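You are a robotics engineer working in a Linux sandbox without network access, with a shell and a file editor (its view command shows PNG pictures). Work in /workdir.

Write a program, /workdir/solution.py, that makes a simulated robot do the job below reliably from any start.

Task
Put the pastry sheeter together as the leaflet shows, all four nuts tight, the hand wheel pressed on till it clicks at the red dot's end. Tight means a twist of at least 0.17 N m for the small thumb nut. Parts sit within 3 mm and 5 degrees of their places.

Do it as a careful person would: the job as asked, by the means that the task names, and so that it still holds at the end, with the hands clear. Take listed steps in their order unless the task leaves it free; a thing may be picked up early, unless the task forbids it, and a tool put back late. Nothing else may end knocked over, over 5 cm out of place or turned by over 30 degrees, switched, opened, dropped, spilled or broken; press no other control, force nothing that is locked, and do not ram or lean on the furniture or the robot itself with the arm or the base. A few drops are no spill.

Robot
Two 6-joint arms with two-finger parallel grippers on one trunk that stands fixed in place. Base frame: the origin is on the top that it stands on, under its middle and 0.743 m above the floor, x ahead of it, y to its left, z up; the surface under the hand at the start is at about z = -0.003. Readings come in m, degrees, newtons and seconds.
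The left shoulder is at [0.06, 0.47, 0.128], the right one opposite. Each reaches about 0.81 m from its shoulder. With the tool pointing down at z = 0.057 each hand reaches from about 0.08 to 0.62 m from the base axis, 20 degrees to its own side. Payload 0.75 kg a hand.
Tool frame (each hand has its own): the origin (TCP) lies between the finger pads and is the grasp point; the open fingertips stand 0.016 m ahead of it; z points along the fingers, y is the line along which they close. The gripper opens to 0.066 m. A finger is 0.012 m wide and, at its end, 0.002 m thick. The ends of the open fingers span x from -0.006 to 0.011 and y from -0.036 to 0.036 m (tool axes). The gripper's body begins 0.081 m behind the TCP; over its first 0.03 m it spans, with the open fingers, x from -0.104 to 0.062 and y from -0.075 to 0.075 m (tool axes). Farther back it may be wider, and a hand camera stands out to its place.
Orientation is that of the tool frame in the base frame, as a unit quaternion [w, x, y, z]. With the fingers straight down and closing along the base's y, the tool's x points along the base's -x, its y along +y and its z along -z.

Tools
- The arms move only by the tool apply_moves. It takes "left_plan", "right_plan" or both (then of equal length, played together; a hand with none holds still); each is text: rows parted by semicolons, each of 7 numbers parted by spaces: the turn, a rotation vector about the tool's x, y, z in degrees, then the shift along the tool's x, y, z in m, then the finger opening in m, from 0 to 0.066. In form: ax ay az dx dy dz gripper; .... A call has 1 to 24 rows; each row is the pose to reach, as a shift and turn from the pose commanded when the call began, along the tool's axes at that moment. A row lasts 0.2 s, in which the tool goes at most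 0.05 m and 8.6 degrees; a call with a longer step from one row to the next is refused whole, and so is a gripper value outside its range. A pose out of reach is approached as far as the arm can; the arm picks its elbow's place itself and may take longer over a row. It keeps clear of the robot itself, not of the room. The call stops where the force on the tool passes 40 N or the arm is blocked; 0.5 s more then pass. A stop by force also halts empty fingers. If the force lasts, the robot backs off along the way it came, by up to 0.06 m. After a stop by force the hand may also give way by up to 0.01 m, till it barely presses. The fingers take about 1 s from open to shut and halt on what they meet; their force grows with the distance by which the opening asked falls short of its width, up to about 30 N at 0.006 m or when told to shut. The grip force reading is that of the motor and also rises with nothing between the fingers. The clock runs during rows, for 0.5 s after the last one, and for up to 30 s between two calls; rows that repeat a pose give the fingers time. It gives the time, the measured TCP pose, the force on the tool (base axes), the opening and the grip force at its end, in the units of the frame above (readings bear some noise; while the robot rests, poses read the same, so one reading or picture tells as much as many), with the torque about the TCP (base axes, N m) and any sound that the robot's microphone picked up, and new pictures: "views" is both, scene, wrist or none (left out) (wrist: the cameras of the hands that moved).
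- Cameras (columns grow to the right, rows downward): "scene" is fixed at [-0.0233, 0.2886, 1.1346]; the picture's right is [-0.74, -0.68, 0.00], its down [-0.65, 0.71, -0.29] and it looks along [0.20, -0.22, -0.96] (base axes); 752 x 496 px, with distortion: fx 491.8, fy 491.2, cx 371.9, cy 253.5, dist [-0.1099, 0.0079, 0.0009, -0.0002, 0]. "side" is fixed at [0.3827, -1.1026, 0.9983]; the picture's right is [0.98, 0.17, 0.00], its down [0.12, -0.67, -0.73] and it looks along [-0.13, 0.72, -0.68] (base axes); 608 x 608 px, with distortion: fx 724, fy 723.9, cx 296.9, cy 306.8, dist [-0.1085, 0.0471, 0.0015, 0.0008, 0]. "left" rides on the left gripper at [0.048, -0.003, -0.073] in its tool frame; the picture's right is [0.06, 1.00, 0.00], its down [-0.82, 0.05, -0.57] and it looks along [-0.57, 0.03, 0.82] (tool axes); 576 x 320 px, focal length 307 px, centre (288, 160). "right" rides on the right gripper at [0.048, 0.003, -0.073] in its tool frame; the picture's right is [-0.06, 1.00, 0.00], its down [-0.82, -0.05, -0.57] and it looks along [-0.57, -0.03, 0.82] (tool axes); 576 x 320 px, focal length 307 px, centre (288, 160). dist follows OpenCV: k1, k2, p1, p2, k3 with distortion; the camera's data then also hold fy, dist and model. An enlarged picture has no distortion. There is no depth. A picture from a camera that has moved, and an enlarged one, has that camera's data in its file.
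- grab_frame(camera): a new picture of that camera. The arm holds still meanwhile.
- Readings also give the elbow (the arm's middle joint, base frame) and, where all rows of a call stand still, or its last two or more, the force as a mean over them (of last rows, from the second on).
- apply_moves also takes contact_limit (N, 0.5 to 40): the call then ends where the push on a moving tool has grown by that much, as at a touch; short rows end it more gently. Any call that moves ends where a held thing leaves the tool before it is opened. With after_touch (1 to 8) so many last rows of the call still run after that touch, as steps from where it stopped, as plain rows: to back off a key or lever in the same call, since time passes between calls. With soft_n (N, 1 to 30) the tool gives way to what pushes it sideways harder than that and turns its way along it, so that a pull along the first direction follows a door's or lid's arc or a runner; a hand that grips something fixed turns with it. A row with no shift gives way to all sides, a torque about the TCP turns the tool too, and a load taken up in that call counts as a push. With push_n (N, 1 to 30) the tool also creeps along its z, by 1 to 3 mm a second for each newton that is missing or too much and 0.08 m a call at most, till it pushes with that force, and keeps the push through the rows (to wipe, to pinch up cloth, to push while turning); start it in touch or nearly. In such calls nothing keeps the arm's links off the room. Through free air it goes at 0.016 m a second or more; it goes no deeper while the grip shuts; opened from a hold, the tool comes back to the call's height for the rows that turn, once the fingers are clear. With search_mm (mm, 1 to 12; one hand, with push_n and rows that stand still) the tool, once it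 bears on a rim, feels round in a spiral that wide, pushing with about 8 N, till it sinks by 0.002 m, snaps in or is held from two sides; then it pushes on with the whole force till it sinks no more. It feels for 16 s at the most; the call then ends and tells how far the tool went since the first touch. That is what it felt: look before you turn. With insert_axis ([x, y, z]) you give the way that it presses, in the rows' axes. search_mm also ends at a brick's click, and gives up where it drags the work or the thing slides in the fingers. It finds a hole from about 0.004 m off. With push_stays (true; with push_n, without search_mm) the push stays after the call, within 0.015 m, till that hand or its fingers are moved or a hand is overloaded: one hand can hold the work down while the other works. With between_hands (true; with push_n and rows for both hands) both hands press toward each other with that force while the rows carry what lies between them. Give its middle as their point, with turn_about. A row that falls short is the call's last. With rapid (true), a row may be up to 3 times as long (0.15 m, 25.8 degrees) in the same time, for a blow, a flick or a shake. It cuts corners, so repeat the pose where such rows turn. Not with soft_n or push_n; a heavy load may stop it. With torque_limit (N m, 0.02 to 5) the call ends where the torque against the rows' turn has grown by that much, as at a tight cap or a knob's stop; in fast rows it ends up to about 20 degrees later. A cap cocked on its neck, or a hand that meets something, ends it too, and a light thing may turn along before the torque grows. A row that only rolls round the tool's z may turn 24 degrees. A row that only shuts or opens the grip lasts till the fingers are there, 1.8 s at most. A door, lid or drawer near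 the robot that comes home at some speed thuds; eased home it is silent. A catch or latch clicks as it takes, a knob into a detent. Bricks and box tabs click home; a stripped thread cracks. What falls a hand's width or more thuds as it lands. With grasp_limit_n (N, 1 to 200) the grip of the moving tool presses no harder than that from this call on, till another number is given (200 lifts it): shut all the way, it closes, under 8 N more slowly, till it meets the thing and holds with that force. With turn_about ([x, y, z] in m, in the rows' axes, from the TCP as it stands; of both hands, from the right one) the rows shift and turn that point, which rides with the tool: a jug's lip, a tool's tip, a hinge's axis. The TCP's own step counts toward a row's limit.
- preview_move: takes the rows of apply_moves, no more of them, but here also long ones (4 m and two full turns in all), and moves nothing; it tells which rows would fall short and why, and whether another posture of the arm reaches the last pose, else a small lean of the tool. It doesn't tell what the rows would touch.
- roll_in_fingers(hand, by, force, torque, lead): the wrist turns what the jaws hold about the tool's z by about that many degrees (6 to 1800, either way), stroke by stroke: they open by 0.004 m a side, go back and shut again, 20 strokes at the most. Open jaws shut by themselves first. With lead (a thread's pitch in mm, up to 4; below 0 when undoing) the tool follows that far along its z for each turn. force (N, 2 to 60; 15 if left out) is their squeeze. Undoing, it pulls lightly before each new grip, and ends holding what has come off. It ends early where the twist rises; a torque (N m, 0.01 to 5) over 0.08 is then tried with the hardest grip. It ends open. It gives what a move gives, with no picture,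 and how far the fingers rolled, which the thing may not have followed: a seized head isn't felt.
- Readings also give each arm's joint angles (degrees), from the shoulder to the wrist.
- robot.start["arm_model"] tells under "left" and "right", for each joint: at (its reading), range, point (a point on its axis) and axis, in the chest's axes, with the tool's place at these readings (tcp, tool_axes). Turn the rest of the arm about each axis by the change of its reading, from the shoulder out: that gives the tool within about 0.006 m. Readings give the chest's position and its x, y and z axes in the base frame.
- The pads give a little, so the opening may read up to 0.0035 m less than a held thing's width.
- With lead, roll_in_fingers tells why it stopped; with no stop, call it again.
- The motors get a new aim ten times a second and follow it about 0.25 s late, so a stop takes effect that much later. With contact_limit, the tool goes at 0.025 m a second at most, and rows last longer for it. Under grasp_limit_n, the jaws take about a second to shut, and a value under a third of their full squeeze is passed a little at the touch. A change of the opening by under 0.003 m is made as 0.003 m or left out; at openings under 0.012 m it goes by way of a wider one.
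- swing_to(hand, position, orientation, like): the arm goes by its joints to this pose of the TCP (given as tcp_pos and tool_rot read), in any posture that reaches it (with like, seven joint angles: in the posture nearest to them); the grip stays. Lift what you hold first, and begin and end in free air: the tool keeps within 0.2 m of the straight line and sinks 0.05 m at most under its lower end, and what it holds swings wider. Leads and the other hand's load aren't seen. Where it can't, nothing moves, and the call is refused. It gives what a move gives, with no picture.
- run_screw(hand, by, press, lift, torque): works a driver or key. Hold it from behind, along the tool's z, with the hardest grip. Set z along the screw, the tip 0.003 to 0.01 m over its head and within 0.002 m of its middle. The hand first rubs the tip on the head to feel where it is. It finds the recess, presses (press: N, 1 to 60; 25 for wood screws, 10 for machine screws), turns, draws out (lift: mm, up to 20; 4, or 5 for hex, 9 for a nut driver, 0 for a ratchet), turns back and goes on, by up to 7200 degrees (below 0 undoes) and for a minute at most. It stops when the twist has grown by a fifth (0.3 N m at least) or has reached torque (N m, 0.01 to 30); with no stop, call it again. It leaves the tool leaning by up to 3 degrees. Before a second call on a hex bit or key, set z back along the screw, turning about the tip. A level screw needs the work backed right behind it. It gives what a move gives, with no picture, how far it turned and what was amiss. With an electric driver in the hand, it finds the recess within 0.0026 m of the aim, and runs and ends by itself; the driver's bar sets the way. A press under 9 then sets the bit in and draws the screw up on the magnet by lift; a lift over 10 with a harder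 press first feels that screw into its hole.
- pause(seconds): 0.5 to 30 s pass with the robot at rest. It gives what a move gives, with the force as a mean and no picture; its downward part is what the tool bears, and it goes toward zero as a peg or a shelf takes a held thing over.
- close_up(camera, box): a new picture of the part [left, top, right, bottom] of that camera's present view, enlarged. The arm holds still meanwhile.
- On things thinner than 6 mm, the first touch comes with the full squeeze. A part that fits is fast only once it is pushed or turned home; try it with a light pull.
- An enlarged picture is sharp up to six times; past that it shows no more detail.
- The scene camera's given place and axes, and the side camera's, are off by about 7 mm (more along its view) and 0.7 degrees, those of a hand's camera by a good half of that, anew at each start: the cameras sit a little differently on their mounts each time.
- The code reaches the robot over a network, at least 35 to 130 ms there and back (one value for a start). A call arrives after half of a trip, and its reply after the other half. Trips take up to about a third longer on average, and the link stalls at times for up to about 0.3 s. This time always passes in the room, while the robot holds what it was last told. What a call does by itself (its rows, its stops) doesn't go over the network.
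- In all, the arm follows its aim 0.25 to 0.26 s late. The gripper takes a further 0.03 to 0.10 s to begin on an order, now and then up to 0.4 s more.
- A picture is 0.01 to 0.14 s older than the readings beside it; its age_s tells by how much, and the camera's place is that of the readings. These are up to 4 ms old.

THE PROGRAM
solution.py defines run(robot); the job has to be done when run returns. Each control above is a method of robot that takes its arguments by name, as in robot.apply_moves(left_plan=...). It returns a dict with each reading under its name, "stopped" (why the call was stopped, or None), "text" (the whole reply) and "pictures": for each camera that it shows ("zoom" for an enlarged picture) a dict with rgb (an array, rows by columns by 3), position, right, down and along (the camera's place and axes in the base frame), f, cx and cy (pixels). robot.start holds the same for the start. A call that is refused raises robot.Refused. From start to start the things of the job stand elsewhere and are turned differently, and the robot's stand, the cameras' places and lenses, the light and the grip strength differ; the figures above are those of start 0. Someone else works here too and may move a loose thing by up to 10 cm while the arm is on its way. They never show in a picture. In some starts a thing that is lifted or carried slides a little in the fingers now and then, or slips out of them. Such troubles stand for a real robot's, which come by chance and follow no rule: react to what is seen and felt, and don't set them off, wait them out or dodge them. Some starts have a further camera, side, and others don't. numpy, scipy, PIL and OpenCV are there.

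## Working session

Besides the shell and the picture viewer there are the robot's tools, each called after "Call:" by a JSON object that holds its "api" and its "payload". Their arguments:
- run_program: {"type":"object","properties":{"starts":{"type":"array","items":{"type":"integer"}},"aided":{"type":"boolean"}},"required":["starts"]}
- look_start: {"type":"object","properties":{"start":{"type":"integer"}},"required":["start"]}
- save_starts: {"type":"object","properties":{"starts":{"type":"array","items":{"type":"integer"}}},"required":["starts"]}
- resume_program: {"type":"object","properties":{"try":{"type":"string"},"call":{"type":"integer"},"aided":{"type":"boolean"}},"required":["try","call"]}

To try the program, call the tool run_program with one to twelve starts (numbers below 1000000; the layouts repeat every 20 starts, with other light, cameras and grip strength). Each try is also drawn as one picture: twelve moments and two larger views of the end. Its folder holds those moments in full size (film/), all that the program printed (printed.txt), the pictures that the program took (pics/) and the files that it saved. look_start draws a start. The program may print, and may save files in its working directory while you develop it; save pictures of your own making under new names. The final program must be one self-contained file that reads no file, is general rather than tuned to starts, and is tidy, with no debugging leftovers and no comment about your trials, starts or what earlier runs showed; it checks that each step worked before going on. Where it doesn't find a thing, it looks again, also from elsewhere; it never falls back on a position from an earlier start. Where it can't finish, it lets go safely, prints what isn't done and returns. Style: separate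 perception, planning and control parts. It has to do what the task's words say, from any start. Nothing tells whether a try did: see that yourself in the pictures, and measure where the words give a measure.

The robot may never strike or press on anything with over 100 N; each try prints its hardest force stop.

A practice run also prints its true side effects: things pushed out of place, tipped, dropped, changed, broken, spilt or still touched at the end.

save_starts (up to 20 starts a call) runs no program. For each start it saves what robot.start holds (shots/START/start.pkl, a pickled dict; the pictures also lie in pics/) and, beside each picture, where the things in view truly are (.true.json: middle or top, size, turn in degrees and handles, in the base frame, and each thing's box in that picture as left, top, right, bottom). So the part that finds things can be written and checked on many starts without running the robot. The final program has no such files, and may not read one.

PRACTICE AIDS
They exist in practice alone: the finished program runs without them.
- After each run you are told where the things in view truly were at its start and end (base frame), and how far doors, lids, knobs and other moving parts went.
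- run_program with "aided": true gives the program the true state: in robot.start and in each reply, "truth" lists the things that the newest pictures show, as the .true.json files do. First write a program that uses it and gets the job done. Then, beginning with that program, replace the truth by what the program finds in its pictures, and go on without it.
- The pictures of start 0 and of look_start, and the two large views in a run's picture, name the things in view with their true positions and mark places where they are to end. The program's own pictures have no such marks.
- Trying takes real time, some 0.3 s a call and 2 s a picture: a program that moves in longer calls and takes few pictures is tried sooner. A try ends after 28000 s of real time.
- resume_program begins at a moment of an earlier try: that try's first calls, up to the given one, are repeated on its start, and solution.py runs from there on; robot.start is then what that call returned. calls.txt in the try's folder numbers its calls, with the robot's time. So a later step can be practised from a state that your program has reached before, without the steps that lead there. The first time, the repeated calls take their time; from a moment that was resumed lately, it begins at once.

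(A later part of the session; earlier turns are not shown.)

```bash
cd /workdir && cat src/g_plan.py
```

```text
# =============================================================================
# Planning
# =============================================================================

WIDEST = 0.066
NEVER = float("inf")


class Room:
    """What a hand and its load must keep clear of."""
    AMPLE = 15 * MM

    def __init__(self, world, but=None, more=(), margin=0.0, caution=1.0):
        self.level, self.outward, self.extent, self.bodies = world.level, world.outward, world.extent, []
        self.site = world.frame.middle
        self.add([(shape, where, caution * berth + margin)
                  for shape, where, berth in [*world.bodies(but), *fixtures(), *more]])

    def add(self, bodies):
        self.bodies = self.bodies + bodies
        self.middles = np.array([moved(where, shape.middle) for shape, where, _ in self.bodies])
        self.radii = np.array([shape.radius + berth for shape, _, berth in self.bodies])
        return self

    def gap_round(self, shape, where):
        """The least distance of a shape from any of the bodies."""
        apart = np.linalg.norm(self.middles - moved(where, shape.middle), axis=1) - self.radii - shape.radius
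        back = inverse(where)
        return min((shape.gap_to(other, back @ T, self.AMPLE + berth) - berth
                    for other, T, berth in itertools.compress(self.bodies, apart < self.AMPLE)), default=self.AMPLE)

    def clearance(self, tool, opening, load=None):
        """The least distance from anything; a load is a shape and its pose in the tool."""
        least = self.AMPLE
        for shape, T in [(hand_at(opening), SAME)] + ([load] if load else []):
            points = moved(tool @ T, shape.points)
            least = min(least, (self.extent - (self.outward @ points.T).max(1)).min(),
                        points[:, 2].min() - self.level, self.gap_round(shape, tool @ T))
        return least

    def share_hidden(self, point, eye):
        """How much of what lies round a point is screened from an eye."""
        points = point + 0.03 * unit(eye - point) + 0.015 * np.array(list(itertools.product(SIDES, repeat=3)))
        return np.any([shape.hides(moved(inverse(T), points), moved(inverse(T), eye)) for shape, T, _ in self.bodies], 0).mean()


def links_are_clear(hand, tool, bodies):
    links = arm_shape(hand, joints_for(hand, tool))
    return all(links.gap_to(shape, where, 2 * berth) > berth for shape, where, berth in bodies)


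def arm_has_room(joints, less=0.0):
    """The upper arm must not lean back over the table's side, nor the forearm come near the camera mast."""
    waist, shoulder, bend = (joints[..., index, None] * DEG for index in range(3))
    along = FOREARM * np.array([0.5, 0.75, 1])
    out = 0.3 * np.sin(shoulder) + 0.06 * np.cos(shoulder) + along * np.sin(shoulder + bend)
    up = 0.3 * np.cos(shoulder) - 0.06 * np.sin(shoulder) + along * np.cos(shoulder + bend)
    from_mast = np.hypot(0.09 + out * np.cos(waist) + 0.28 * up, 0.47 - out * np.sin(waist))
    return ((from_mast > 0.11 - less) & (-0.3 * np.sin(shoulder) * np.sin(waist) < 0.06 + less)).all(-1)


def slant_of(direction):
    """The angle of a unit vector from straight down."""
    return np.arccos(np.clip(-direction[..., 2], -1, 1)) / DEG


def posture_cost(hand, tool):
    """Low for a tool that points down, well within the arm's reach and ranges."""
    far, lean = np.linalg.norm(wrist_of(hand, tool), axis=-1), slant_of(tool[..., :3, 2])
    joints = joints_for(hand, tool)
    spare = np.minimum(np.minimum(joints - LOWEST, HIGHEST - joints).min(-1), joints[..., 4] - 8)
    cost = (lean / 35) ** 2 + (np.maximum(0, far - 0.56) / 0.022) ** 2 + (np.maximum(0, 20 - spare) / 13) ** 2
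    return np.where((far > 0.14) & (far < 0.597) & (lean <= 70) & (spare >= 7) & arm_has_room(joints), cost, NEVER)[()]


def blindness_cost(tool):
    """A hand's camera that looks in from the side sees little of what lies below the fingers."""
    return (np.maximum(0, slant_of(tool[..., :3, :3] @ GAZE) - 45) / 18) ** 2


def nearness_cost(clearance):
    """Under a millimetre of room is a last resort."""
    free = np.asarray(clearance) / MM
    return np.where(free < 0.2, NEVER, 3 / np.maximum(free, 1) + 15 * np.maximum(1 - free, 0))[()]


def wider(width, by=16 * MM):
    return min(WIDEST, width + by)


def cheapest(options, further_cost, bound=NEVER):
    """Of (cost, option) pairs, the cheapest one once a cost that is slow to work out is added."""
    best = None
    for cost, option in sorted(options, key=lambda entry: entry[0]):
        if cost >= bound:
            break
        cost += further_cost(option)
        if cost < bound:
            bound, best = cost, option
    return (NEVER, None) if best is None else (bound, best)


def lazy_path(lengths, true_length, tries, bound=NEVER):
    """The length and the nodes of a short way from node 0 to node 1.

    The given lengths are lower bounds; a leg's true length is only worked out once the leg
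    lies on what seems the shortest way. The longer that takes, the sooner a way will do."""
    best, known = None, set()
    for count in range(tries):
        to_go, before = np.where(np.arange(len(lengths)) == 1, 0, lengths[:, 1]), None
        while not np.array_equal(to_go, before):
            before, to_go = to_go, np.minimum(to_go, (lengths + to_go).min(1))
        if to_go[0] >= bound / (1 + 0.003 * count * (best is not None)):
            break
        path = [0]
        while path[-1] != 1:
            path.append(int((lengths[path[-1]] + to_go).argmin()))
        legs = sorted(zip(path, path[1:]), key=min)
        for leg in legs:
            if leg not in known:
                known.add(leg)
                lengths[leg] = max(lengths[leg], true_length(*leg))
            if lengths[leg] == NEVER:
                break
        total = sum(lengths[leg] for leg in legs)
        if total < bound:
            bound, best = total, path
    return bound, best


def within_reach(hand, tool, far=0.59):
    """The same pose, drawn in level toward the shoulder if it is too far out."""
    wrist = wrist_of(hand, tool)
    flat = np.linalg.norm(wrist[:2])
    most = math.sqrt(max(far ** 2 - wrist[2] ** 2, 0.01))
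    return shift(np.r_[wrist[:2] * (np.clip(flat, 0.13, most) / flat - 1), 0]) @ tool


def backed_off(hand, tool, far):
    return within_reach(hand, shift(far * unit(EZ - tool[:3, 2])) @ tool, 0.596 if far > 0.02 else 0.602)


def raised(hand, tool, far):
    return within_reach(hand, shift(far * EZ) @ tool, 0.596)


def drawn_back(tool, far):
    return tool @ shift(-far * EZ)


def joint_steps(hand, start, goal, pace):
    """Even steps from one set of angles to another, none longer than the pace or 7 degrees."""
    coarse = [forward(hand, joints) for joints in np.linspace(start, goal, 5)]
    count = sum(max(np.divide(gap(A, B), (pace, 7))) for A, B in zip(coarse, coarse[1:]))
    return list(np.linspace(start, goal, int(count) + 2)[1:])


def waypoints(hand, start, goal, count):
    """Poses above and beside both ends of a journey, and some in the air between them."""
    chance = np.random.default_rng(0)
    for tool in (start, goal):
        for far in (0.03, 0.07, 0.12, 0.18, 0.25):
            yield within_reach(hand, shift(far * EZ) @ tool)
            yield backed_off(hand, tool, far)
            yield within_reach(hand, drawn_back(tool, far / 2))
        for T in spun([SAME], 60):
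            yield within_reach(hand, shift(T[:3, :3] @ (0.05, 0, 0.03)) @ tool)
        for joints in joints_for(hand, tool) + chance.normal(0, (4, 5, 7, 10, 10, 10), (count // 10, 6)):
            yield forward(hand, joints)
    ends = np.array([joints_for(hand, start), joints_for(hand, goal)])
    for index in range(count):
        joints = ends[0] + chance.random(6) * (ends[1] - ends[0])
        joints[:3] = joints[0] + chance.normal(0, count / 8), chance.uniform(-25, 15), chance.uniform(55, 105)
        joints[3:5] = chance.random() * joints[3], chance.uniform(60, 105)
        if index % 4 < 2:
            joints[3:] = ends[index % 4, 3:]
        yield forward(hand, joints)


def bypasses(hand, start, goal):
    """Low poses beside the straight way, toward the shoulder."""
    for share, inward, up in itertools.product((0.3, 0.5, 0.7), (0, 0.08, 0.16), (0.03, 0.08, 0.14)):
        place = (1 - share) * start[:3, 3] + share * goal[:3, 3]
        axes = forward(hand, (1 - share) * joints_for(hand, start) + share * joints_for(hand, goal))[:3, :3]
        yield pose(axes, place + inward * unit((SHOULDER[hand] - place) * (1, 1, 0)) + up * EZ)


def exposure(room, hand, postures):
    """Between any two postures, how far a load swings over the assembly, plus how high it gets."""
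    places = np.array([room.site] + [forward(hand, joints)[:3, 3] for joints in postures])
    site, *ends = (places - SHOULDER[hand]) @ (1, 1j, 0)
    starts = np.array(ends)[:, None]
    nearness = [np.clip((0.22 - np.abs(starts * (ends / starts) ** share - site)) / 0.08, 0, 1)
                for share in np.linspace(0.06, 0.94, 8)]
    return np.mean(nearness, 0) * np.abs(ends - starts) + np.maximum(0, places[1:, 2] - places[1:, 2:])


def route(room, hand, start, goal, opening, load, count, berth):
    """Postures between which the arm can go by its joints without touching anything.

    Near an end that lies close to something, less room is asked for."""
    ends = [(T[:3, 3], min(0.7 * free, free) - 0.5 * MM)
            for T in (start, goal) for free in [room.clearance(T, opening, load)]]

    def is_free(joints):
        T = forward(hand, joints)
        needed = min(berth, *(free + 0.12 * np.linalg.norm(T[:3, 3] - end) for end, free in ends))
        return arm_has_room(joints, 0.01) and room.clearance(T, opening, load) >= needed

    def toll(a, b):
        steps = joint_steps(hand, nodes[a], nodes[b], 10 * MM)
        return 0 if all(is_free(joints) for first in (0, 2, 1, 3) for joints in steps[first::4]) else NEVER

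    poses = [*waypoints(hand, start, goal, count), *(bypasses(hand, start, goal) if load else ())]
    nodes = [joints_for(hand, T) for T in poses if posture_cost(hand, T) < NEVER]
    nodes = np.array([joints_for(hand, start), joints_for(hand, goal), *filter(is_free, nodes)])
    lengths = 15 + np.linalg.norm((nodes[:, None] - nodes) * (1, 1, 1, 0.5, 0.5, 0.3), axis=2)
    if load:
        lengths += 400 * exposure(room, hand, nodes)
    path = lazy_path(lengths, toll, 10 * count)[1]
    return path and nodes[path[1:]]


@dataclass(eq=False)
class Hold:
    hand: str
    grip: Grip


@dataclass(eq=False)
class Step:
    """A hand picks a thing up, sets it down, takes it over or seats it."""
    action: str
    thing: Thing
    hand: str
    grip: Grip
    where: np.ndarray       # the thing's pose at that moment; a seat's is in the frame
    opening: float = 0.0
    twin: np.ndarray = None  # how the thing is turned against its seat
    drop: float = 0.0       # how far short of the seat it is let go
    span: float = 0.0       # how far a nut is turned in one stroke

    def tool(self, world):
        return (world.frame.where @ self.where @ self.twin if self.action == "seat" else self.where) @ self.grip.tool


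class Planner:
    """Finds the cheapest chain of grips that gets a thing into its seat: straight, by way
    of the table, or from hand to hand. It begins where the thing lies, or with a hold."""
    REGRIP, HANDOVER = 1.0, 6.0

    def __init__(self, world, thing, seat, start, caution=1.0):
        self.world, self.kit, self.thing, self.seat, self.start = world, world.kit, thing, seat, start
        self.part, self.room = PARTS[thing.kind], Room(world, but=thing, caution=caution)
        self.room.level -= 1.5 * MM
        self.twins = np.array(self.kit.twins(thing.kind))
        self.ways_round = np.array(self.kit.ways_round(thing.kind))
        self.way = world.frame.where @ seat @ [self.kit.sized(T) for T in self.part.way]
        self.holds = [Hold(hand, grip) for hand in HANDS for grip in self.kit.grips(thing.kind)]
        self.brushing = np.array([max(map(self.leaflet_cost, self.way @ T)) for T in self.ways_round])

    def leaflet_cost(self, where):
        leaflet, berth = self.world.leaflet, 10 * MM
        free = self.thing.shape.gap_to(leaflet.shape, inverse(where) @ leaflet.where, berth) if leaflet else berth
        return max(0, berth - free) / (2 * MM)

    def wariness(self, tool):
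        """A pose like one at which a step has failed is less welcome."""
        return sum(max(0, 2 - sum(np.divide(gap(tool, T), (0.02, 20)))) for T in self.world.mishaps)

    def detour(self, spot):
        """The cost of carrying the thing farther than straight to its seat."""
        first, last = self.thing.where, self.way[0]
        return 2.5 * (gap(first, spot)[0] + gap(spot, last)[0] - gap(first, last)[0])

    def reaching(self, hand, tools):
        lowest = (tools[..., 2, :3] @ FINGER_CORNERS.T).min(-1) + tools[..., 2, 3] - self.room.level
        return (0.8 * posture_cost(hand, tools) + 0.3 * blindness_cost(tools)
                + nearness_cost(np.minimum(lowest, Room.AMPLE)))

    def gripping(self, action, hold, where):
        """The cost and the step of a grip on the thing where it rests."""
        def nearness(step):
            tool = step.where @ grip.tool
            least = min(self.room.clearance(T, step.opening) for T in (tool, backed_off(hand, tool, 0.03)))
            return (max(0, nearness_cost(least) - 0.5) + 0.1 * posture_cost(hand, raised(hand, tool, 0.03))
                    + (step.opening < wider(grip.width)) + self.wariness(tool))

        hand, grip, poses = hold.hand, hold.grip, where @ self.twins
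        extra = grip.cost + self.REGRIP + self.detour(where) * (action == "set down")
        return cheapest([(cost + extra, Step(action, self.thing, hand, grip, T, wider(grip.width, by)))
                         for cost, T in zip(self.reaching(hand, poses @ grip.tool), poses)
                         for by in (16 * MM, 7 * MM)], nearness)

    def carrying_in(self, hold, turns):
        """The cost of the postures on the way into the seat, for each of some turns against it."""
        tools = self.way[:, None] @ turns @ hold.grip.tool
        looking_away = tools[..., :3, :3] @ GAZE @ (self.world.frame.where[:3, :3] @ self.part.outward)
        costs = (1.5 * posture_cost(hold.hand, tools) + blindness_cost(tools) + (slant_of(tools[..., :3, 2]) / 45) ** 2
                 + (4 * np.maximum(0, looking_away)) ** 2)
        return costs.max(0) + (0 if hold.grip.seats else NEVER)

    def seating(self, hold):
        @functools.lru_cache(maxsize=None)
        def nearness_at(index, far, opening):
            tool = self.world.frame.where @ self.seat @ self.part.short_by(far * MM) @ self.ways_round[index] @ grip.tool
            return nearness_cost(self.room.clearance(tool, opening))

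        def nearness(option):
            index, drop = option
            cost = min(nearness_at(index, drop, wider(grip.width, by * MM)) + more for by, more in ((6, 0), (1, 4)))
            cost += self.wariness(step_for(*option).tool(self.world))
            return cost if cost == NEVER else cost + 0.5 * max(
                *(nearness_at(index, far, grip.width) for far in range(length, drop, -4)),
                *(nearness_cost(self.room.clearance(T, grip.width)) for T in self.way @ self.ways_round[index] @ grip.tool))

        def step_for(index, drop):
            return Step("seat", self.thing, hold.hand, grip, self.seat, twin=self.ways_round[index], drop=drop * MM)

        grip, length = hold.grip, round(np.linalg.norm(self.part.way[-1][:3, 3]) / MM)
        cost, option = cheapest([(cost + (drop - self.part.drops[0]) / 12, (index, drop)) for drop in self.part.drops
                                 for index, cost in enumerate(self.carrying_in(hold, self.ways_round) + self.brushing)],
                                nearness)
        return cost, option and step_for(*option)

    def screwing(self, hold):
        """The same for a nut: the longer the strokes that the hand can make, the better."""
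        grip, turns = hold.grip, np.array(spun([SAME], -5, -360))
        costs = self.carrying_in(hold, turns)
        for index in np.flatnonzero(costs < NEVER):
            tool = self.world.frame.where @ self.seat @ turns[index] @ grip.tool
            costs[index] += nearness_cost(self.room.clearance(tool, wider(grip.width, 10 * MM))) + 0.5 * self.wariness(tool)
        cost, first, span = min((np.roll(costs, -first)[:span // 5 + 1].max() + 400 / span - 2.75, first, span)
                                for first in range(len(turns)) for span in range(35, 150, 10))
        return cost, Step("seat", self.thing, hold.hand, grip, self.seat, twin=turns[first], span=span)

    def meeting_cost(self, cosine):
        """Two hands meet best at about a right angle, and on a large thing."""
        cost = self.HANDOVER * (1 + (self.thing.shape.radius < 0.03)) + 4 * cosine ** 2
        return np.where((cosine < 0.4) & (cosine > -0.72), cost, NEVER)

    def handing_over(self, giver, taker):
        """The left hand comes at the thing from the left, the right one from the right, best over the bare table."""
        def crowding(step):
            is_over_frame = np.linalg.norm((step.where - self.world.frame.where)[:2, 3]) < 0.15
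            return 1.5 * is_over_frame + self.wariness(step.tool(self.world)) + sum(
                nearness_cost(self.room.clearance(step.where @ grip.tool, WIDEST, load) - 10 * MM) - 0.6
                for grip in (giver.grip, step.grip) for load in [(self.thing.shape, inverse(grip.tool))])

        opening, options = wider(taker.grip.width), []
        openings = [(giver.grip.width, opening), (giver.grip.width, taker.grip.width),
                    (wider(giver.grip.width, 8 * MM), taker.grip.width)]
        places = [shift(place) @ turn(EY, -pitch) @ turn(EX, roll) for pitch in (0, 25) for roll in (-15, 0, 15)
                  for place in itertools.product((0.17, 0.25, 0.33), (-0.1, 0, 0.1), (0.14, 0.2, 0.26))]
        for tool in self.twins @ taker.grip.tool:
            along = {giver.hand: giver.grip.tool[:3, 2], taker.hand: tool[:3, 2]}
            cost = self.meeting_cost(along["left"] @ along["right"]) + taker.grip.cost
            if cost < NEVER:
                cost += nearness_cost(min(hand_at(a).gap_to(hand_at(b), inverse(giver.grip.tool) @ tool, Room.AMPLE)
                                          for a, b in openings) - 3 * MM)
            if cost < NEVER:
                up, across = -unit(along["left"] + along["right"]), unit(along["right"] - along["left"])
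                poses = places @ pose([np.cross(across, up), across, up]) @ shift(-self.thing.shape.middle)
                costs = posture_cost(giver.hand, poses @ giver.grip.tool) + posture_cost(taker.hand, poses @ tool)
                grip = replace(taker.grip, tool=tool)
                options += [(cost + 0.1 * more + 3 * T[2, 3] - 0.4, Step("take over", self.thing, taker.hand, grip, T, opening))
                            for more, T in zip(costs, poses)]
        return cheapest(options, crowding)

    def spots(self, count, faces):
        """Random poses on the table with free room round them."""
        chance = np.random.default_rng(0)
        for index, face in enumerate(faces):
            lie = shift(self.world.level * EZ) @ self.kit.lie(self.thing.kind, face)
            tries = (shift((x, y, 0)) @ turn(EZ, yaw) @ lie
                     for x, y, yaw in chance.uniform((0.03, -0.3, 0), (0.5, 0.3, 360), (12 * count, 3)))
            free = (T for T in tries if np.hypot(*T[:2, 3]) > 0.14 and self.room.gap_round(self.thing.shape, T) > 12 * MM)
            yield from itertools.islice(free, count // 4 if index else count)

    def bounds(self, nodes):
        """Lower bounds of the cost of each step; the second node is the seat."""
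        lengths = np.full((len(nodes),) * 2, NEVER, np.float32)
        rests = [index for index, node in enumerate(nodes) if not isinstance(node, Hold) and index != 1]
        rows = {hand: [index for index, node in enumerate(nodes) if isinstance(node, Hold) and node.hand == hand]
                for hand in HANDS}
        tools = {hand: self.twins[:, None] @ [nodes[index].grip.tool for index in rows[hand]] for hand in HANDS}
        tips = {hand: (tools[hand] @ shift(FINGERTIP))[..., :3, 3] for hand in HANDS}
        widths = {hand: [nodes[index].grip.width for index in rows[hand]] for hand in HANDS}
        for hand, other in OTHER.items():
            extra = np.array([nodes[index].grip.cost for index in rows[hand]])
            lengths[rows[hand], 1] = [min(self.carrying_in(nodes[index], self.ways_round) + self.brushing)
                                      for index in rows[hand]]
            for rest in rests:
                costs = self.reaching(hand, nodes[rest] @ tools[hand]).min(0) + extra + self.REGRIP
                lengths[rest, rows[hand]], lengths[rows[hand], rest] = costs, costs + self.detour(nodes[rest])
            cosines = np.einsum("ak,tbk->tab", tools[other][0, :, :3, 2], tools[hand][..., :3, 2])
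            apart = np.linalg.norm(tips[other][0, :, None] - tips[hand][:, None], axis=-1)
            crossed = (apart < 12 * MM) & (np.minimum.outer(widths[other], widths[hand]) < 15 * MM)
            lengths[np.ix_(rows[other], rows[hand])] = np.where(crossed, NEVER, self.meeting_cost(cosines)).min(0) + extra
        return lengths

    def plan(self, spots, bound):
        """The cost of the best chain under a bound, and its first step."""
        nodes = [self.start, self.seat, *self.holds, *self.spots(spots, self.part.faces[:self.part.steady])]

        @functools.lru_cache(maxsize=None)
        def link(a, b):
            if not isinstance(nodes[a], Hold):
                return self.gripping("pick up", nodes[b], nodes[a])
            if isinstance(nodes[b], Hold):
                return self.handing_over(nodes[a], nodes[b])
            if b != 1:
                return self.gripping("set down", nodes[a], nodes[b])
            return self.screwing(nodes[a]) if self.thing.kind == "nut" else self.seating(nodes[a])

        cost, path = lazy_path(self.bounds(nodes), lambda a, b: link(a, b)[0], 1500, bound)
        return cost, path and link(*path[:2])[1]


def next_step(world, starts, seat):
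    """The next step toward getting one of some like things into a seat.

    Each start is a thing with its pose or its hold. Where there is no way with a berth
    round everything, the hand may pass closer, and in the end brush by."""
    for spots, bound, caution in ((0, 6.5, 1), (240, NEVER, 1), (240, NEVER, 0), (240, NEVER, -1)):
        best = None
        for thing, start in starts:
            cost, step = Planner(world, thing, seat, start, caution).plan(spots, bound - 0.3 * (best is not None))
            if step:
                bound, best = cost, step
        if best:
            return best
    return None


def parking_step(world, thing, hold):
    """The step that puts a held thing down anywhere, on any face."""
    planner = Planner(world, thing, SAME, hold)
    spots = sorted(planner.spots(120, planner.part.faces),
                   key=lambda spot: planner.reaching(hold.hand, spot @ planner.twins @ hold.grip.tool).min())
    return next(filter(None, (planner.gripping("set down", hold, spot)[1] for spot in spots)), None)


def vacant_seats(world, kind):
    """The far ones come first, as a hand that reaches for them leans over the near ones."""
    taken = [thing.where[:2, 3] for thing in world.seated if thing.kind == kind]
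    seats = [seat for seat in map(world.kit.sized, PARTS[kind].seats)
             if all(np.linalg.norm(seat[:2, 3] - place) > 0.025 for place in taken)]
    return sorted(seats, key=lambda seat: -min(
        np.linalg.norm((world.frame.where @ seat)[:3, 3] - shoulder) for shoulder in SHOULDER.values()))


def pressing_pose(room, hand, point):
    """The cost and the tool pose in which shut fingers stand best to press down on a point."""
    turns = spun([turn(EY, 180 - lean) @ T for lean in (0, 20, 35, 50) for T in spun([SAME], 45)], 30)
    tools = shift(point + 7 * MM * EZ) @ turns @ shift(-FINGERTIP)
    costs = posture_cost(hand, tools) + blindness_cost(tools) + 9 * (1 + tools[:, 2, 2])
    return cheapest(zip(costs, tools), lambda tool: 3 * nearness_cost(room.clearance(tool, 0) - 2 * MM))


def viewpoint(mount, target, azimuth, elevation, distance, upright):
    """The tool pose from which the hand's camera sees a point clear of the fingers."""
    along = -turn(EZ, azimuth)[:3, :3] @ turn(EY, -elevation)[:3, 0]
    right = upright * unit(np.cross(along, EZ))
    camera = pose(np.column_stack([right, np.cross(along, right), along]), target - distance * along)
    return camera @ turn(EX, -6) @ inverse(mount)


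def viewpoints(room, hand, mount, target, distances, elevations=(40, 52, 64, 76)):
    """The reachable, free tool poses that look at a point, the easiest first."""
    poses = [viewpoint(mount, target, azimuth, elevation, distance, upright) for distance in distances
             for azimuth in range(0, 360, 20) for elevation in elevations for upright in SIDES]
    ranked = sorted(((posture_cost(hand, T), T) for T in poses), key=lambda entry: entry[0])
    return (T for cost, T in ranked if cost < 3 and room.clearance(T, WIDEST) >= 0.9 * Room.AMPLE)


def lookout(room, arm, picture, shape, scenes, play, known):
    """The tool pose from which an arm's camera best measures a part.

    A scene is a pose of the part and the other arm's bodies then. Known is the
    covariance of the part's pose without this camera."""
    target = np.mean([moved(T, shape.middle) for T, _ in scenes], 0)

    def vagueness(view, where, bodies):
        screens = [(other, T, 0.0) for other, T, _ in room.bodies + bodies]
        drawing = Drawing(view, [(shape, SAME)], where, screens + fingers_in(view, arm))
        seen = np.linalg.inv(drawing.firmness(where) + np.linalg.inv(spread(30, 30))) + View.bias(view, where)
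        left = known - known @ np.linalg.solve(known + seen, known)
        return np.linalg.norm(np.sqrt(np.diag(left)) / play) + 15 / (len(drawing.points) + 1)

    def cost(tool):
        view = picture.taken_from(tool @ arm.mount)
        return 0.02 * posture_cost(arm.hand, tool) + np.mean([vagueness(view, *scene) for scene in scenes])

    crowd = [body for _, bodies in scenes for body in bodies]
    options = [T for T in viewpoints(copy.copy(room).add(crowd), arm.hand, arm.mount, target,
                                     (0.19, 0.25, 0.32, 0.42), (15, 28, 42, 58))]
    ranked = sorted(options[::len(options) // 90 + 1], key=cost)
    return next((T for T in ranked if links_are_clear(arm.hand, T, crowd)), None)


def spread_out(postures, count):
    """The first of these postures and some more that differ as much as can be."""
    chosen = postures[:1]
    while 0 < len(chosen) < count:
        chosen.append(max(postures, key=lambda joints: np.linalg.norm(
            (np.array(chosen) - joints) * (3, 2, 2, 1, 1, 0.5), axis=1).min()))
    return chosen
```

```bash
cd /workdir && python3 dev/t53.py 58 | cut -c1-260 | head -80; cat dev/t53.py; cat dev/z_debug.py | head -150
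```

```text
58.37r -,* | 58.41r -,* | 58.44l -,* | 58.45r -,* | 58.49l -,-,* | 58.50r -,* | 58.68r -,* | 58.83r -,B,B,B/-,B,B* | 58.91r -,B,B,B/-,B,B,B/-,B,B,B/-,B,B,B | 
import glob,re,sys,numpy as np
for d in sorted(sum((glob.glob(f'/workdir/runs/{int(a):03d}_*') for a in sys.argv[1:]),[])):
    try: L=open(d+'/log.txt').read().split('\n')
    except: continue
    i=[k for k,l in enumerate(L) if 'PLAN seat: wheel' in l]
    if not i: continue
    out=[];fl=''
    for l in L[i[0]:]:
        if 'PLAN seat' in l: out.append('/')
        if 'blocked' in l: fl+='B'
        if 'snap' in l: fl+='*'
        if 'PRESSED' in l: out.append(fl or '-'); fl=''
    print(d.split('/')[-1][1:].replace('_start','.')+L[i[0]].split('wheel')[1].split()[0][0],','.join(out).replace(',/,','/')[2:],end=' | ')
# ---------------------------------------------------------------- debug harness
import pickle, time, os, traceback, base64, zlib
np.set_printoptions(precision=2, suppress=True, linewidth=200)
class D: keys=set(); f=None; calls=0; n=0; t=0; truth=None; pics=True; depth=0; raw=True
def show(T):
    s=to_step(T); return np.r_[s[:3]/DEG, s[3:]/MM]
def log(*a):
    if D.f is None: D.f=open('log.txt','w')
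    print(f'[{D.calls} {D.t:.0f}s]',*a,file=D.f,flush=True)
class Spy:
    def __init__(s,robot): s.r=robot; s.start=robot.start; s.Refused=robot.Refused; D.truth=robot.start.get('truth')
    def __getattr__(s,n):
        def call(**k):
            try: r=getattr(s.r,n)(**k)
            except s.r.Refused as e: log('REFUSED',n,e); raise
            D.calls+=1; D.t=r.get('time_s',D.t)
            if r.get('truth'): D.truth=r['truth']
            extra=[l for l in r['text'].split('\n') if l.strip() and not l.startswith(('time_s','left_','right_','chest','truth','stops so far')) and 'joints allow' not in l]
            if n not in ('grab_frame','close_up') and (extra or r['stopped']): log('   >',n,' | '.join(extra)[:400],*([np.round(r[h+'_joint angles']) for h in HANDS] if re.search('leant|reach|blocked',r['text']) else []))
            if D.depth: log('    F',np.round(r[D.depth.hand+'_ft_force']),round(np.linalg.norm(D.depth.aim[:3,3]-r[D.depth.hand+'_tcp_pos'])/MM),np.round(r[D.depth.hand+'_tcp_pos'],4)/MM)
            return r
        return call
def overlay(pic, groups, screens=(), up=2):
    im = cv2.resize(pic.rgb, None, fx=up, fy=up, interpolation=cv2.INTER_CUBIC)
    for members, where in groups:
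        p,t,rim = visible_edges(pic, members, where, screens)
        px,n = drawn(pic, where, p, t)
        for a,b,r in zip(px,n,rim):
            d=b[::-1]*(1,-1)*0.8
            cv2.line(im, tuple(((a*up-0.5-d)*16).astype(int)), tuple(((a*up-0.5+d)*16).astype(int)), (255,0,255) if r else (0,255,255), 1, cv2.LINE_AA, 4)
    return im
def save(name,im): cv2.imwrite(name+'.jpg',im[...,::-1],[cv2.IMWRITE_JPEG_QUALITY,85])
_shape_of,_hand_shape,_fingertips=shape_of,hand_shape,fingertips
def _tag(fn,name):
    def g(*a):
        s=fn(*a); s.tag=(name,tuple(x if isinstance(x,(str,int)) else float(x) for x in a)); return s
    return g
shape_of,hand_shape,fingertips=_tag(_shape_of,'shape_of'),_tag(_hand_shape,'hand_shape'),_tag(_fingertips,'fingertips')
def pic_data(p):
    key=zlib.crc32(p.rgb); new=key not in D.keys; D.keys.add(key)
    c=p.camera; return dict(key=key,png=new and cv2.imencode('.jpg',p.rgb,[cv2.IMWRITE_JPEG_QUALITY,96,cv2.IMWRITE_JPEG_SAMPLING_FACTOR,cv2.IMWRITE_JPEG_SAMPLING_FACTOR_444])[1].tobytes(),f=p.f,cx=p.centre[0],cy=p.centre[1],right=c[:3,0],down=c[:3,1],along=c[:3,2],position=c[:3,3])
finger_shape=_tag(finger_shape,'finger_shape')
_locate=locate
def locate(pictures,members,prior,covariance,screens=(),*a,**k):
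    fit=_locate(pictures,members,prior,covariance,screens,*a,**k); D.n+=1; D.score=fit.score
    tag=lambda s:getattr(s,'tag',None)
    log(f'   fit#{D.n} {tag(members[0][0])[1][0]} s={fit.score:.2f}/{fit.closure:.2f} n={fit.count} st={fit.strain:.1f}',show(inverse(prior)@fit.where))
    with open('fits.pkl','ab') as f:
        pickle.dump(dict(n=D.n,pics=[pic_data(p) for p in pictures],members=[(tag(s),T) for s,T in members],prior=prior,cov=covariance,screens=[(tag(s),T,g) for s,T,g in screens if tag(s)],where=fit.where,score=fit.score,truth=D.truth),f)
    return fit
def trace(cls,name,fmt):
    fn=getattr(cls,name)
    def g(*a,**k):
        r=fn(*a,**k); log(fmt(r,*a,**k)); return r
    setattr(cls,name,g)
trace(Job,'inspect',lambda r,s,things:f' IDENT {things[0].kind} {(things[0].middle[:2]*1000).round()} '+(f'face {face_of(r[0])}{"P"*r[0].propped} {(r[0].middle[:2]*1000).round()} {vs_truth(s.world,r[0],inverse(s.world.frame.where)@r[0].where)}' if r else 'NO'))
_is_gone=Eyes.is_gone
def is_gone(s,search,t):
    r=_is_gone(s,search,t); r and log(' GONE',t.kind); return r
Eyes.is_gone=is_gone
def _setback(s,m):
    Exception.__init__(s,m); log('SETBACK',m); D.setbacks=getattr(D,'setbacks',0)+1
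    if D.setbacks>9: raise RuntimeError('too many setbacks')
Setback.__init__=_setback
def lean(T): return angle_between(T[:3,2],-EZ)
TN={'pan':'flour pan','blue block':'blue gap block','steel roller':'steel drive roller','white roller':'white upper roller','bar':'clamp bar','board':'feed board','guard':'finger guard','nut':'small thumb nut','wheel':'hand wheel'}
def vs_truth(world,thing,where):
    """truth minus belief: x y z (mm, frame axes) and yaw"""
    th=D.truth or []; f=[t for t in th if 'frame' in t['name']]; c=[t for t in th if t['name']==TN.get(thing.kind,thing.kind)]
    if not f or not c: return ''
    f=f[0]; W=shift([*f['centre'][:2],f['foot_top_z'][0]+FEET*world.kit.scale])@turn(EZ,f['yaw'])
    m=moved(W@where,thing.shape.middle); t=min(c,key=lambda t:np.linalg.norm(t['centre']-m))
    return 'T'+str(np.r_[W[:3,:3].T@(t['centre']-m)/MM,(t['yaw']-heading((W@where)[:3,0])+45)%90-45].round(1))
trace(Handler,'bring',lambda r,s,goal,*a,**k:f'  z={goal[2,3]/MM:.0f} err {r.round(1)} F {s.arm.force.round(0).astype(int)} slip {show(s.arm.hold@s.arm.grip.tool)[[1,3,5]].round(1)} {vs_truth(s.world,s.arm.held,goal@from_step(r*UNITS)@s.twin)}')
trace(Handler,'post_watch',lambda r,s,*a:f' WATCH from {(s.watch.wide.camera[:3,3]/MM).round(0)}')
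for n in ('pick_up','take_over'): trace(Handler,n,lambda r,s,c:f' PICKED {c.thing.kind} w={s.arm.width/MM:.1f}/{c.grip.width/MM:.1f} off {show(s.arm.hold@c.grip.tool).round(1)}')
trace(Handler,'seat',lambda r,s,c:f' SEATED {c.thing.kind} {show(inverse(c.where@c.twin)@c.thing.where).round(1)} s={D.score:.2f} ok={int(r)} {vs_truth(s.world,c.thing,c.where)}')
trace(Job,'look_in_frame',lambda r,s,t,seat:f' RELOOK {t.kind} {show(inverse(seat)@t.where).round(1)}')
_press=Arm.press
def press(s,*a):
    D.depth=s if BLOB else 0
    try: _press(s,*a)
    finally: D.depth=0
Arm.press=press
trace(Arm,'press',lambda r,s,d,n,f:f' PRESSED {s.hand} {-s.force@d:.0f}N clicks {s.clicks} F {s.force.round(0)}')
trace(Handler,'nut_height',lambda r,s,*a:f'  nut at {r:.1f} F {s.arm.force.round(0)}')
trace(Handler,'twist',lambda r,s,n,span,tq:f'   twist {span} {tq} {r}')
_next_step=next_step
def next_step(world,*a,**k):
    t=time.process_time(); c=_next_step(world,*a,**k)
    log('PLAN',c and f'{c.action}: {c.thing.kind} {c.hand} lean {lean((world.frame.where@c.where@c.twin if c.action=="seat" else c.where)@c.grip.tool):.0f} drop {c.drop/MM:.0f} span {c.span:.0f} at {c.where[:3,3]}','%.1fs'%(time.process_time()-t)); return c
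def world_state(w):
    th=lambda t:t and (t.kind,t.shape.tag,t.where,t.doubt,t.proof,t.fast,t.propped)
    return dict(walls=(w.outward,w.extent),level=w.level,scale=w.kit.scale,frame=th(w.frame),leaflet=th(w.leaflet),**{n:[th(t) for t in getattr(w,n)] for n in ('loose','stands','seated')})
def world_from(s,w):
    th=lambda t:t and Thing(t[0],shape_of(*t[1][1]),*t[2:])
    w.outward,w.extent=s.get('walls') or (np.array([s['leaflet'][2][:3,0],EY,-EY]),np.array([s['leaflet'][2][:3,0]@s['leaflet'][2][:3,3]+.195,.56,.6])); w.level=s['level']; w.kit=Kit(s['scale']); w.frame=th(s['frame']); w.leaflet=th(s['leaflet'])
    for n in ('loose','stands','seated'): setattr(w,n,[th(t) for t in s[n]])
    return w
ARM_KEYS='offsets flex mount aim aim_known opening'.split()
def checkpoint(job,label):
    st=dict(world=world_state(job.world),corr=job.eyes.corrections,arms={h:({k:getattr(a,k) for k in ARM_KEYS},a.lag.__dict__) for h,a in job.arms.items()})
    job.robot.apply_moves(left_plan=f'0 0 0 0 0 0 {job.arms["left"].opening}',views='both') if False else job.robot.pause(seconds=0.5)
    with open('states.pkl','ab') as f: pickle.dump((D.calls,label,st),f)
    log('CHECKPOINT',D.calls,label,'MB',__import__('resource').getrusage(0).ru_maxrss//1024)
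def restore(robot,blob):
    calls,label,st=pickle.loads(zlib.decompress(base64.b64decode(blob)))
    fake=dict(rgb=np.zeros((8,8,3)),f=1,cx=0,cy=0,right=EX,down=EY,along=EZ,position=EX)
    robot.start=dict(robot.start,pictures={k:fake for k in ('left','right',*st['corr'])})
    job=Job(robot); world_from(st['world'],job.world); job.eyes.corrections=st['corr']; D.calls=calls
    for h,(a,l) in st['arms'].items(): job.arms[h].__dict__.update(a); job.arms[h].lag.__dict__.update(l)
    return job
def true_frame(th):
    f=[t for t in th if 'frame' in t['name']][0]
    nom={'sheeter frame':499,'flour pan':207,'steel drive roller':288.3,'white upper roller':268.3,'feed board':226.1,'finger guard':195.2}
    k=sum(sum(t['size']) for t in th if t['name'] in nom)/sum(nom[t['name']] for t in th if t['name'] in nom)*1000
    return shift([*f['centre'][:2],f['foot_top_z'][0]])@turn(EZ,f['yaw']),k
_follow,_learn=Arm.follow,Lag.learn
def follow(s,path,touching=False,**o):
    a=s.joints; D.lag=None; r=_follow(s,path,touching,**o)
    if D.lag:
        with open('moves.pkl','ab') as f: pickle.dump((D.calls,s.hand,a,path[-1],s.joints,len(path),s.force,*D.lag),f)
    return r
def learn(s,t,se,l): D.lag=(t,se,l,s.expected(t,se)); _learn(s,t,se,l)
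Arm.follow,Lag.learn=follow,learn
```

```bash
cd /workdir && sed -n 1,140p src/c_rkit.py; cat dev/x_go.py; cat dev/mk.sh
```

```text
# =============================================================================
# The kit: how each part is held, how it can lie and how it goes into its seat
# =============================================================================

@dataclass(eq=False)
class Grip:
    tool: np.ndarray    # the tool's pose in the part's axes
    width: float
    cost: float
    seats: bool = True  # whether the part can be seated in this grip

    def squared(self, hold):
        """A thing's pose in the tool once the shut fingers have centred it between them."""
        return from_step(to_step(hold @ self.tool) * (0, 1, 0, 1, 0, 1)) @ inverse(self.tool)


def grips_round(point, closing, width, depth, cost=0.0, step=7.5, seats=True):
    """Grips from all round a closing line, the fingertips this deep past a point (mm)."""
    point, closing = np.asarray(point, float), np.asarray(closing, float)
    first = -EZ if abs(closing[2]) < 0.01 else -EX
    grips = []
    for angle in np.arange(0, 360, step):
        along = rotation(closing * angle * DEG) @ first
        axes = np.column_stack([np.cross(closing, along), closing, along])
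        grips.append(Grip(pose(axes, (point + depth * along) * MM), width * MM, cost, seats))
    return grips


def turning_grips(points, closing, width, depth):
    """Grips that only serve to get a part off a wrong face, or into the other hand."""
    return [grip for point in points for s in SIDES
            for grip in grips_round(point, s * closing, width, depth, 0.7, 15, seats=False)]


def corner_grips(point, width, thickness):
    """Turning grips askew across a slab, for a hand that must lean to reach it."""
    return [replace(grip, cost=1.5 + abs(skew) / 10) for skew in (-20, -10, 10, 20)
            for cos, sin in [(math.cos(skew * DEG), math.sin(skew * DEG))]
            for grip in grips_round(point, (0, cos, sin), width * cos + thickness * abs(sin),
                                    4 + abs(width * abs(sin) - thickness * cos) / 2, step=15, seats=False)
            if grip.tool[2, 2] < -0.6]


def at(x, y, z, yaw=0):
    return shift(np.array([x, y, z]) * MM) @ turn(EZ, yaw)


@dataclass(eq=False)
class Part:
    """All lengths are for a kit of the nominal size."""
    seats: list         # poses in the frame, one for each such part
    way: list           # poses from the seat that lead to it; the last is just clear of it
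    play: tuple         # the errors that the last may have: degrees about x, y, z, then mm
    drops: tuple        # how far short of its seat it may be let go, mm
    grips: list         # with the fingertips, not the tool's origin, at their place
    twins: list         # the turns that leave it looking the same
    faces: list         # the turns that lay it on each face, the usual one first
    steady: int = 1     # on so many of them it may be set down
    ways_round: list = None     # the turns that it may have in its seat, if not just its twins

    @property
    def outward(self):
        return unit(self.way[-1][:3, 3])

    def short_by(self, far):
        return pose(self.way[-1][:3, :3], far * self.outward)


HALF_TURN = [SAME, turn(EZ, 180)]
OVER, ON_X, ON_Y = turn(EX, 180), turn(EY, 90), turn(EX, 90)
BOARD_LEAN = turn(EX, -12)


def also_upside_down(height):
    return spun([SAME, turn(EX, 180, (0, 0, height * MM / 2))], 180)


def block_part(seat, height, depth, drops, twins, faces):
    grips = (grips_round((0, 0, height / 2), EX, 19, depth) + turning_grips([(8, 0, height / 2)], EY, 34.1, 5)
             + grips_round((0, 0, height / 2), EX, 19, depth - 6, 3, 15, seats=False))
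    return Part([at(end * 85, 0, seat) for end in SIDES], [at(0, 0, z - seat) for z in (134, 115, 109)],
                (2.5, 1.2, 1.0, 0.5, 0.8, 1.5), drops, grips, twins, faces, steady=3)


def roller_part(seat, twins):
    grips = [grip for s in SIDES for grip in grips_round((0, 0, 0), s * EY, 36.2, 8) if grip.tool[2, 2] < 0]
    return Part([at(0, 0, seat)], [at(0, 0, 136 - seat), at(0, 0, 9)], (30, 0.8, 0.9, 0.9, 1.8, 2.5), (0,),
                grips, spun(twins, 15, axis=EX), [SAME])


def wheel_part():
    rolls = spun([SAME], 30, axis=EX)
    grips = [grip for T in rolls for grip in grips_round((19, 0, 20.2), T[:3, 1], 12.1, 6, step=10)]
    grips += [replace(grip, tool=T @ grip.tool) for T in rolls for s in SIDES
              for grip in grips_round((0, 0, 22), s * EX, 11.4, 6, step=15) if grip.tool[2, 2] < -0.8]
    faces = [turn(EY, -90), turn(EY, 60)] + [turn(EY, -60) @ T for T in rolls[::2]] + rolls
    return Part([at(122, 0, 46)], [at(24, 0, 28), at(21, 0, 8), at(18, 0, 0)], (30, 1.5, 1.5, 1.5, 0.7, 0.7), (3,),
                grips, [SAME], faces, ways_round=spun([SAME], 15, axis=EX))


# In the order of the leaflet.
PARTS = {
    "pan": Part([at(0, 0, 12)], [at(0, 10, 124), at(0, 10, 45), at(0, 0, 6)], (3, 1.2, 0.8, 1.2, 1.2, 2), (0,),
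                [grip for x in (0, -12, 12) for grip in grips_round((x, 0, 7.5), EY, 46, 4, abs(x) / 30)]
                + turning_grips([(45, 0, 6.5)], EY, 46, 2), HALF_TURN, [SAME, OVER]),
    "brass bearing": block_part(28, 18, 2, (*range(1, 24, 3), 28, 34, 40, 46), HALF_TURN, [SAME, ON_X, ON_Y, OVER]),
    "steel roller": roller_part(46, [SAME]),
    "blue block": block_part(46, 39, -3, (1, 5, 9), also_upside_down(39), [SAME, ON_X, ON_Y]),
    "white roller": roller_part(85, HALF_TURN),
    "black bearing": block_part(85, 24.4, 2, (1, 4, 7), HALF_TURN, [SAME, ON_X, ON_Y, OVER]),
    "board": Part([at(0, 49, 12), at(0, -49, 12, 180)],
                  [at(0, 16, 42) @ BOARD_LEAN, at(0, 0, 17) @ BOARD_LEAN], (1.5, 1.2, 1, 1.1, 1.1, 1.3), (7,),
                  grips_round((0, 0, 45.3), EY, 56, 3) + turning_grips([(45, 0, 45.3)], EY, 56, 3)
                  + turning_grips([(45, -10, 13), (45, 10, 13)], EX, 18, 5) + corner_grips((0, 0, 45.3), 56, 8),
                  HALF_TURN, [SAME, turn(EX, 80.5), turn(EY, 81.6), OVER], steady=2),
    "guard": Part([at(0, -30.1, 74)], [at(0, 0, 58), at(0, 0, 39)], (2, 0.7, 0.7, 0.6, 1.2, 1.3), (1, 4),
                  grips_round((0, 0, 22), EY, 4, 4) + turning_grips([(40, 0, 22)], EY, 4, 4)
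                  + turning_grips([(35, 0, 17.6)], EZ, 35.2, 1.7), also_upside_down(35.2), [ON_Y, SAME], steady=0),
    "bar": Part([at(end * 85, 0, 110.2) for end in SIDES], [at(0, 0, 36), at(0, 0, 20)],
                (2, 2.5, 1.2, 0.8, 0.8, 1.5), (1, 4),
                grips_round((0, 0, 5), EX, 18, 2) + grips_round((0, 0, 5), EX, 18, 0, 0.5)
                + turning_grips([(0, 26, 5)], EZ, 10, 4) + grips_round((0, 22, 5), EX, 18, 2, 3, 15, seats=False),
                also_upside_down(10), [SAME, ON_X, ON_Y]),
    "nut": Part([at(end * 85, s * 26, 120.2) for end in SIDES for s in SIDES], [at(0, 0, 27), at(0, 0, 12)],
                (2, 2, 30, 0.8, 0.8, 1.5), (0,), grips_round((0, 0, 10), EX, 22.6, 4.5),
                spun([SAME], 15), [SAME, ON_Y, OVER, turn(EY, 43)], steady=2),
    "wheel": wheel_part(),
}

# The stands that some parts come in, and how they rest in them.
STANDS = {
    "wheel stand": {"wheel": at(2, 0, 35.6) @ turn(EY, 4.7)},
    "guard holder": {"guard": at(0, 0, 6)},
    "roller rest": {"white roller": at(0, 35, 23.9), "steel roller": at(0, -35, 23.9)},
}


class Kit:
    """The parts at the size that they have here."""

_run,_ready,_fit,_Job=run,Job.get_ready,Job.fit,Job
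def ready(job):
    if not BLOB: _ready(job); checkpoint(job,'survey')
def fit(job,kind,seat):
    D.setbacks=0
    t=_fit(job,kind,seat); checkpoint(job,f'{len(job.world.seated)} {kind}'); return t
Job.get_ready,Job.fit=ready,fit
def run(robot):
    global Job
    robot=Spy(robot)
    try:
        job=restore(robot,BLOB) if BLOB else _Job(robot)
        Job=lambda r:job
        _run(robot); log('END',job.shortcomings()); final_truth(job)
    except Exception: log('CRASH',traceback.format_exc())
def final_truth(job):
    w=job.world; out={}
    for name in job.eyes.corrections:
        p=job.eyes.whole(name); px=p.pixels(moved(w.frame.where,w.frame.shape.points))
        save('end_'+name,job.eyes.enlarged(name,p,px.min(0)-22,px.max(0)+22).rgb)
    pickle.dump((world_state(w),D.truth),open('end.pkl','wb'))
#!/bin/bash
# usage: mk.sh [tail [run.start checkpoint-prefix]]   builds solution.py
cd /workdir; if [ -z "$1" ]; then cat src/[a-y]_*.py > solution.py; else cat src/[a-y]_*.py dev/z_debug.py dev/x_$1.py > solution.py
python3 - "$2" "$3" <<'P' >> solution.py
import sys,pickle,glob,base64,zlib
if not sys.argv[1]: print('BLOB=None'); sys.exit()
a,_,b=sys.argv[1].partition('.'); d=sorted(glob.glob(f'runs/{int(a):03d}_start{b or "*"}'))[0]; f=open(d+'/states.pkl','rb')
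while True:
    s=pickle.load(f)
    if s[1].split()[0]==sys.argv[2]: break
print('BLOB=',base64.b64encode(zlib.compress(pickle.dumps(s)))); print('resume',d,s[0],file=sys.stderr)
P
fi; python3 -m py_compile solution.py && wc -l solution.py
```

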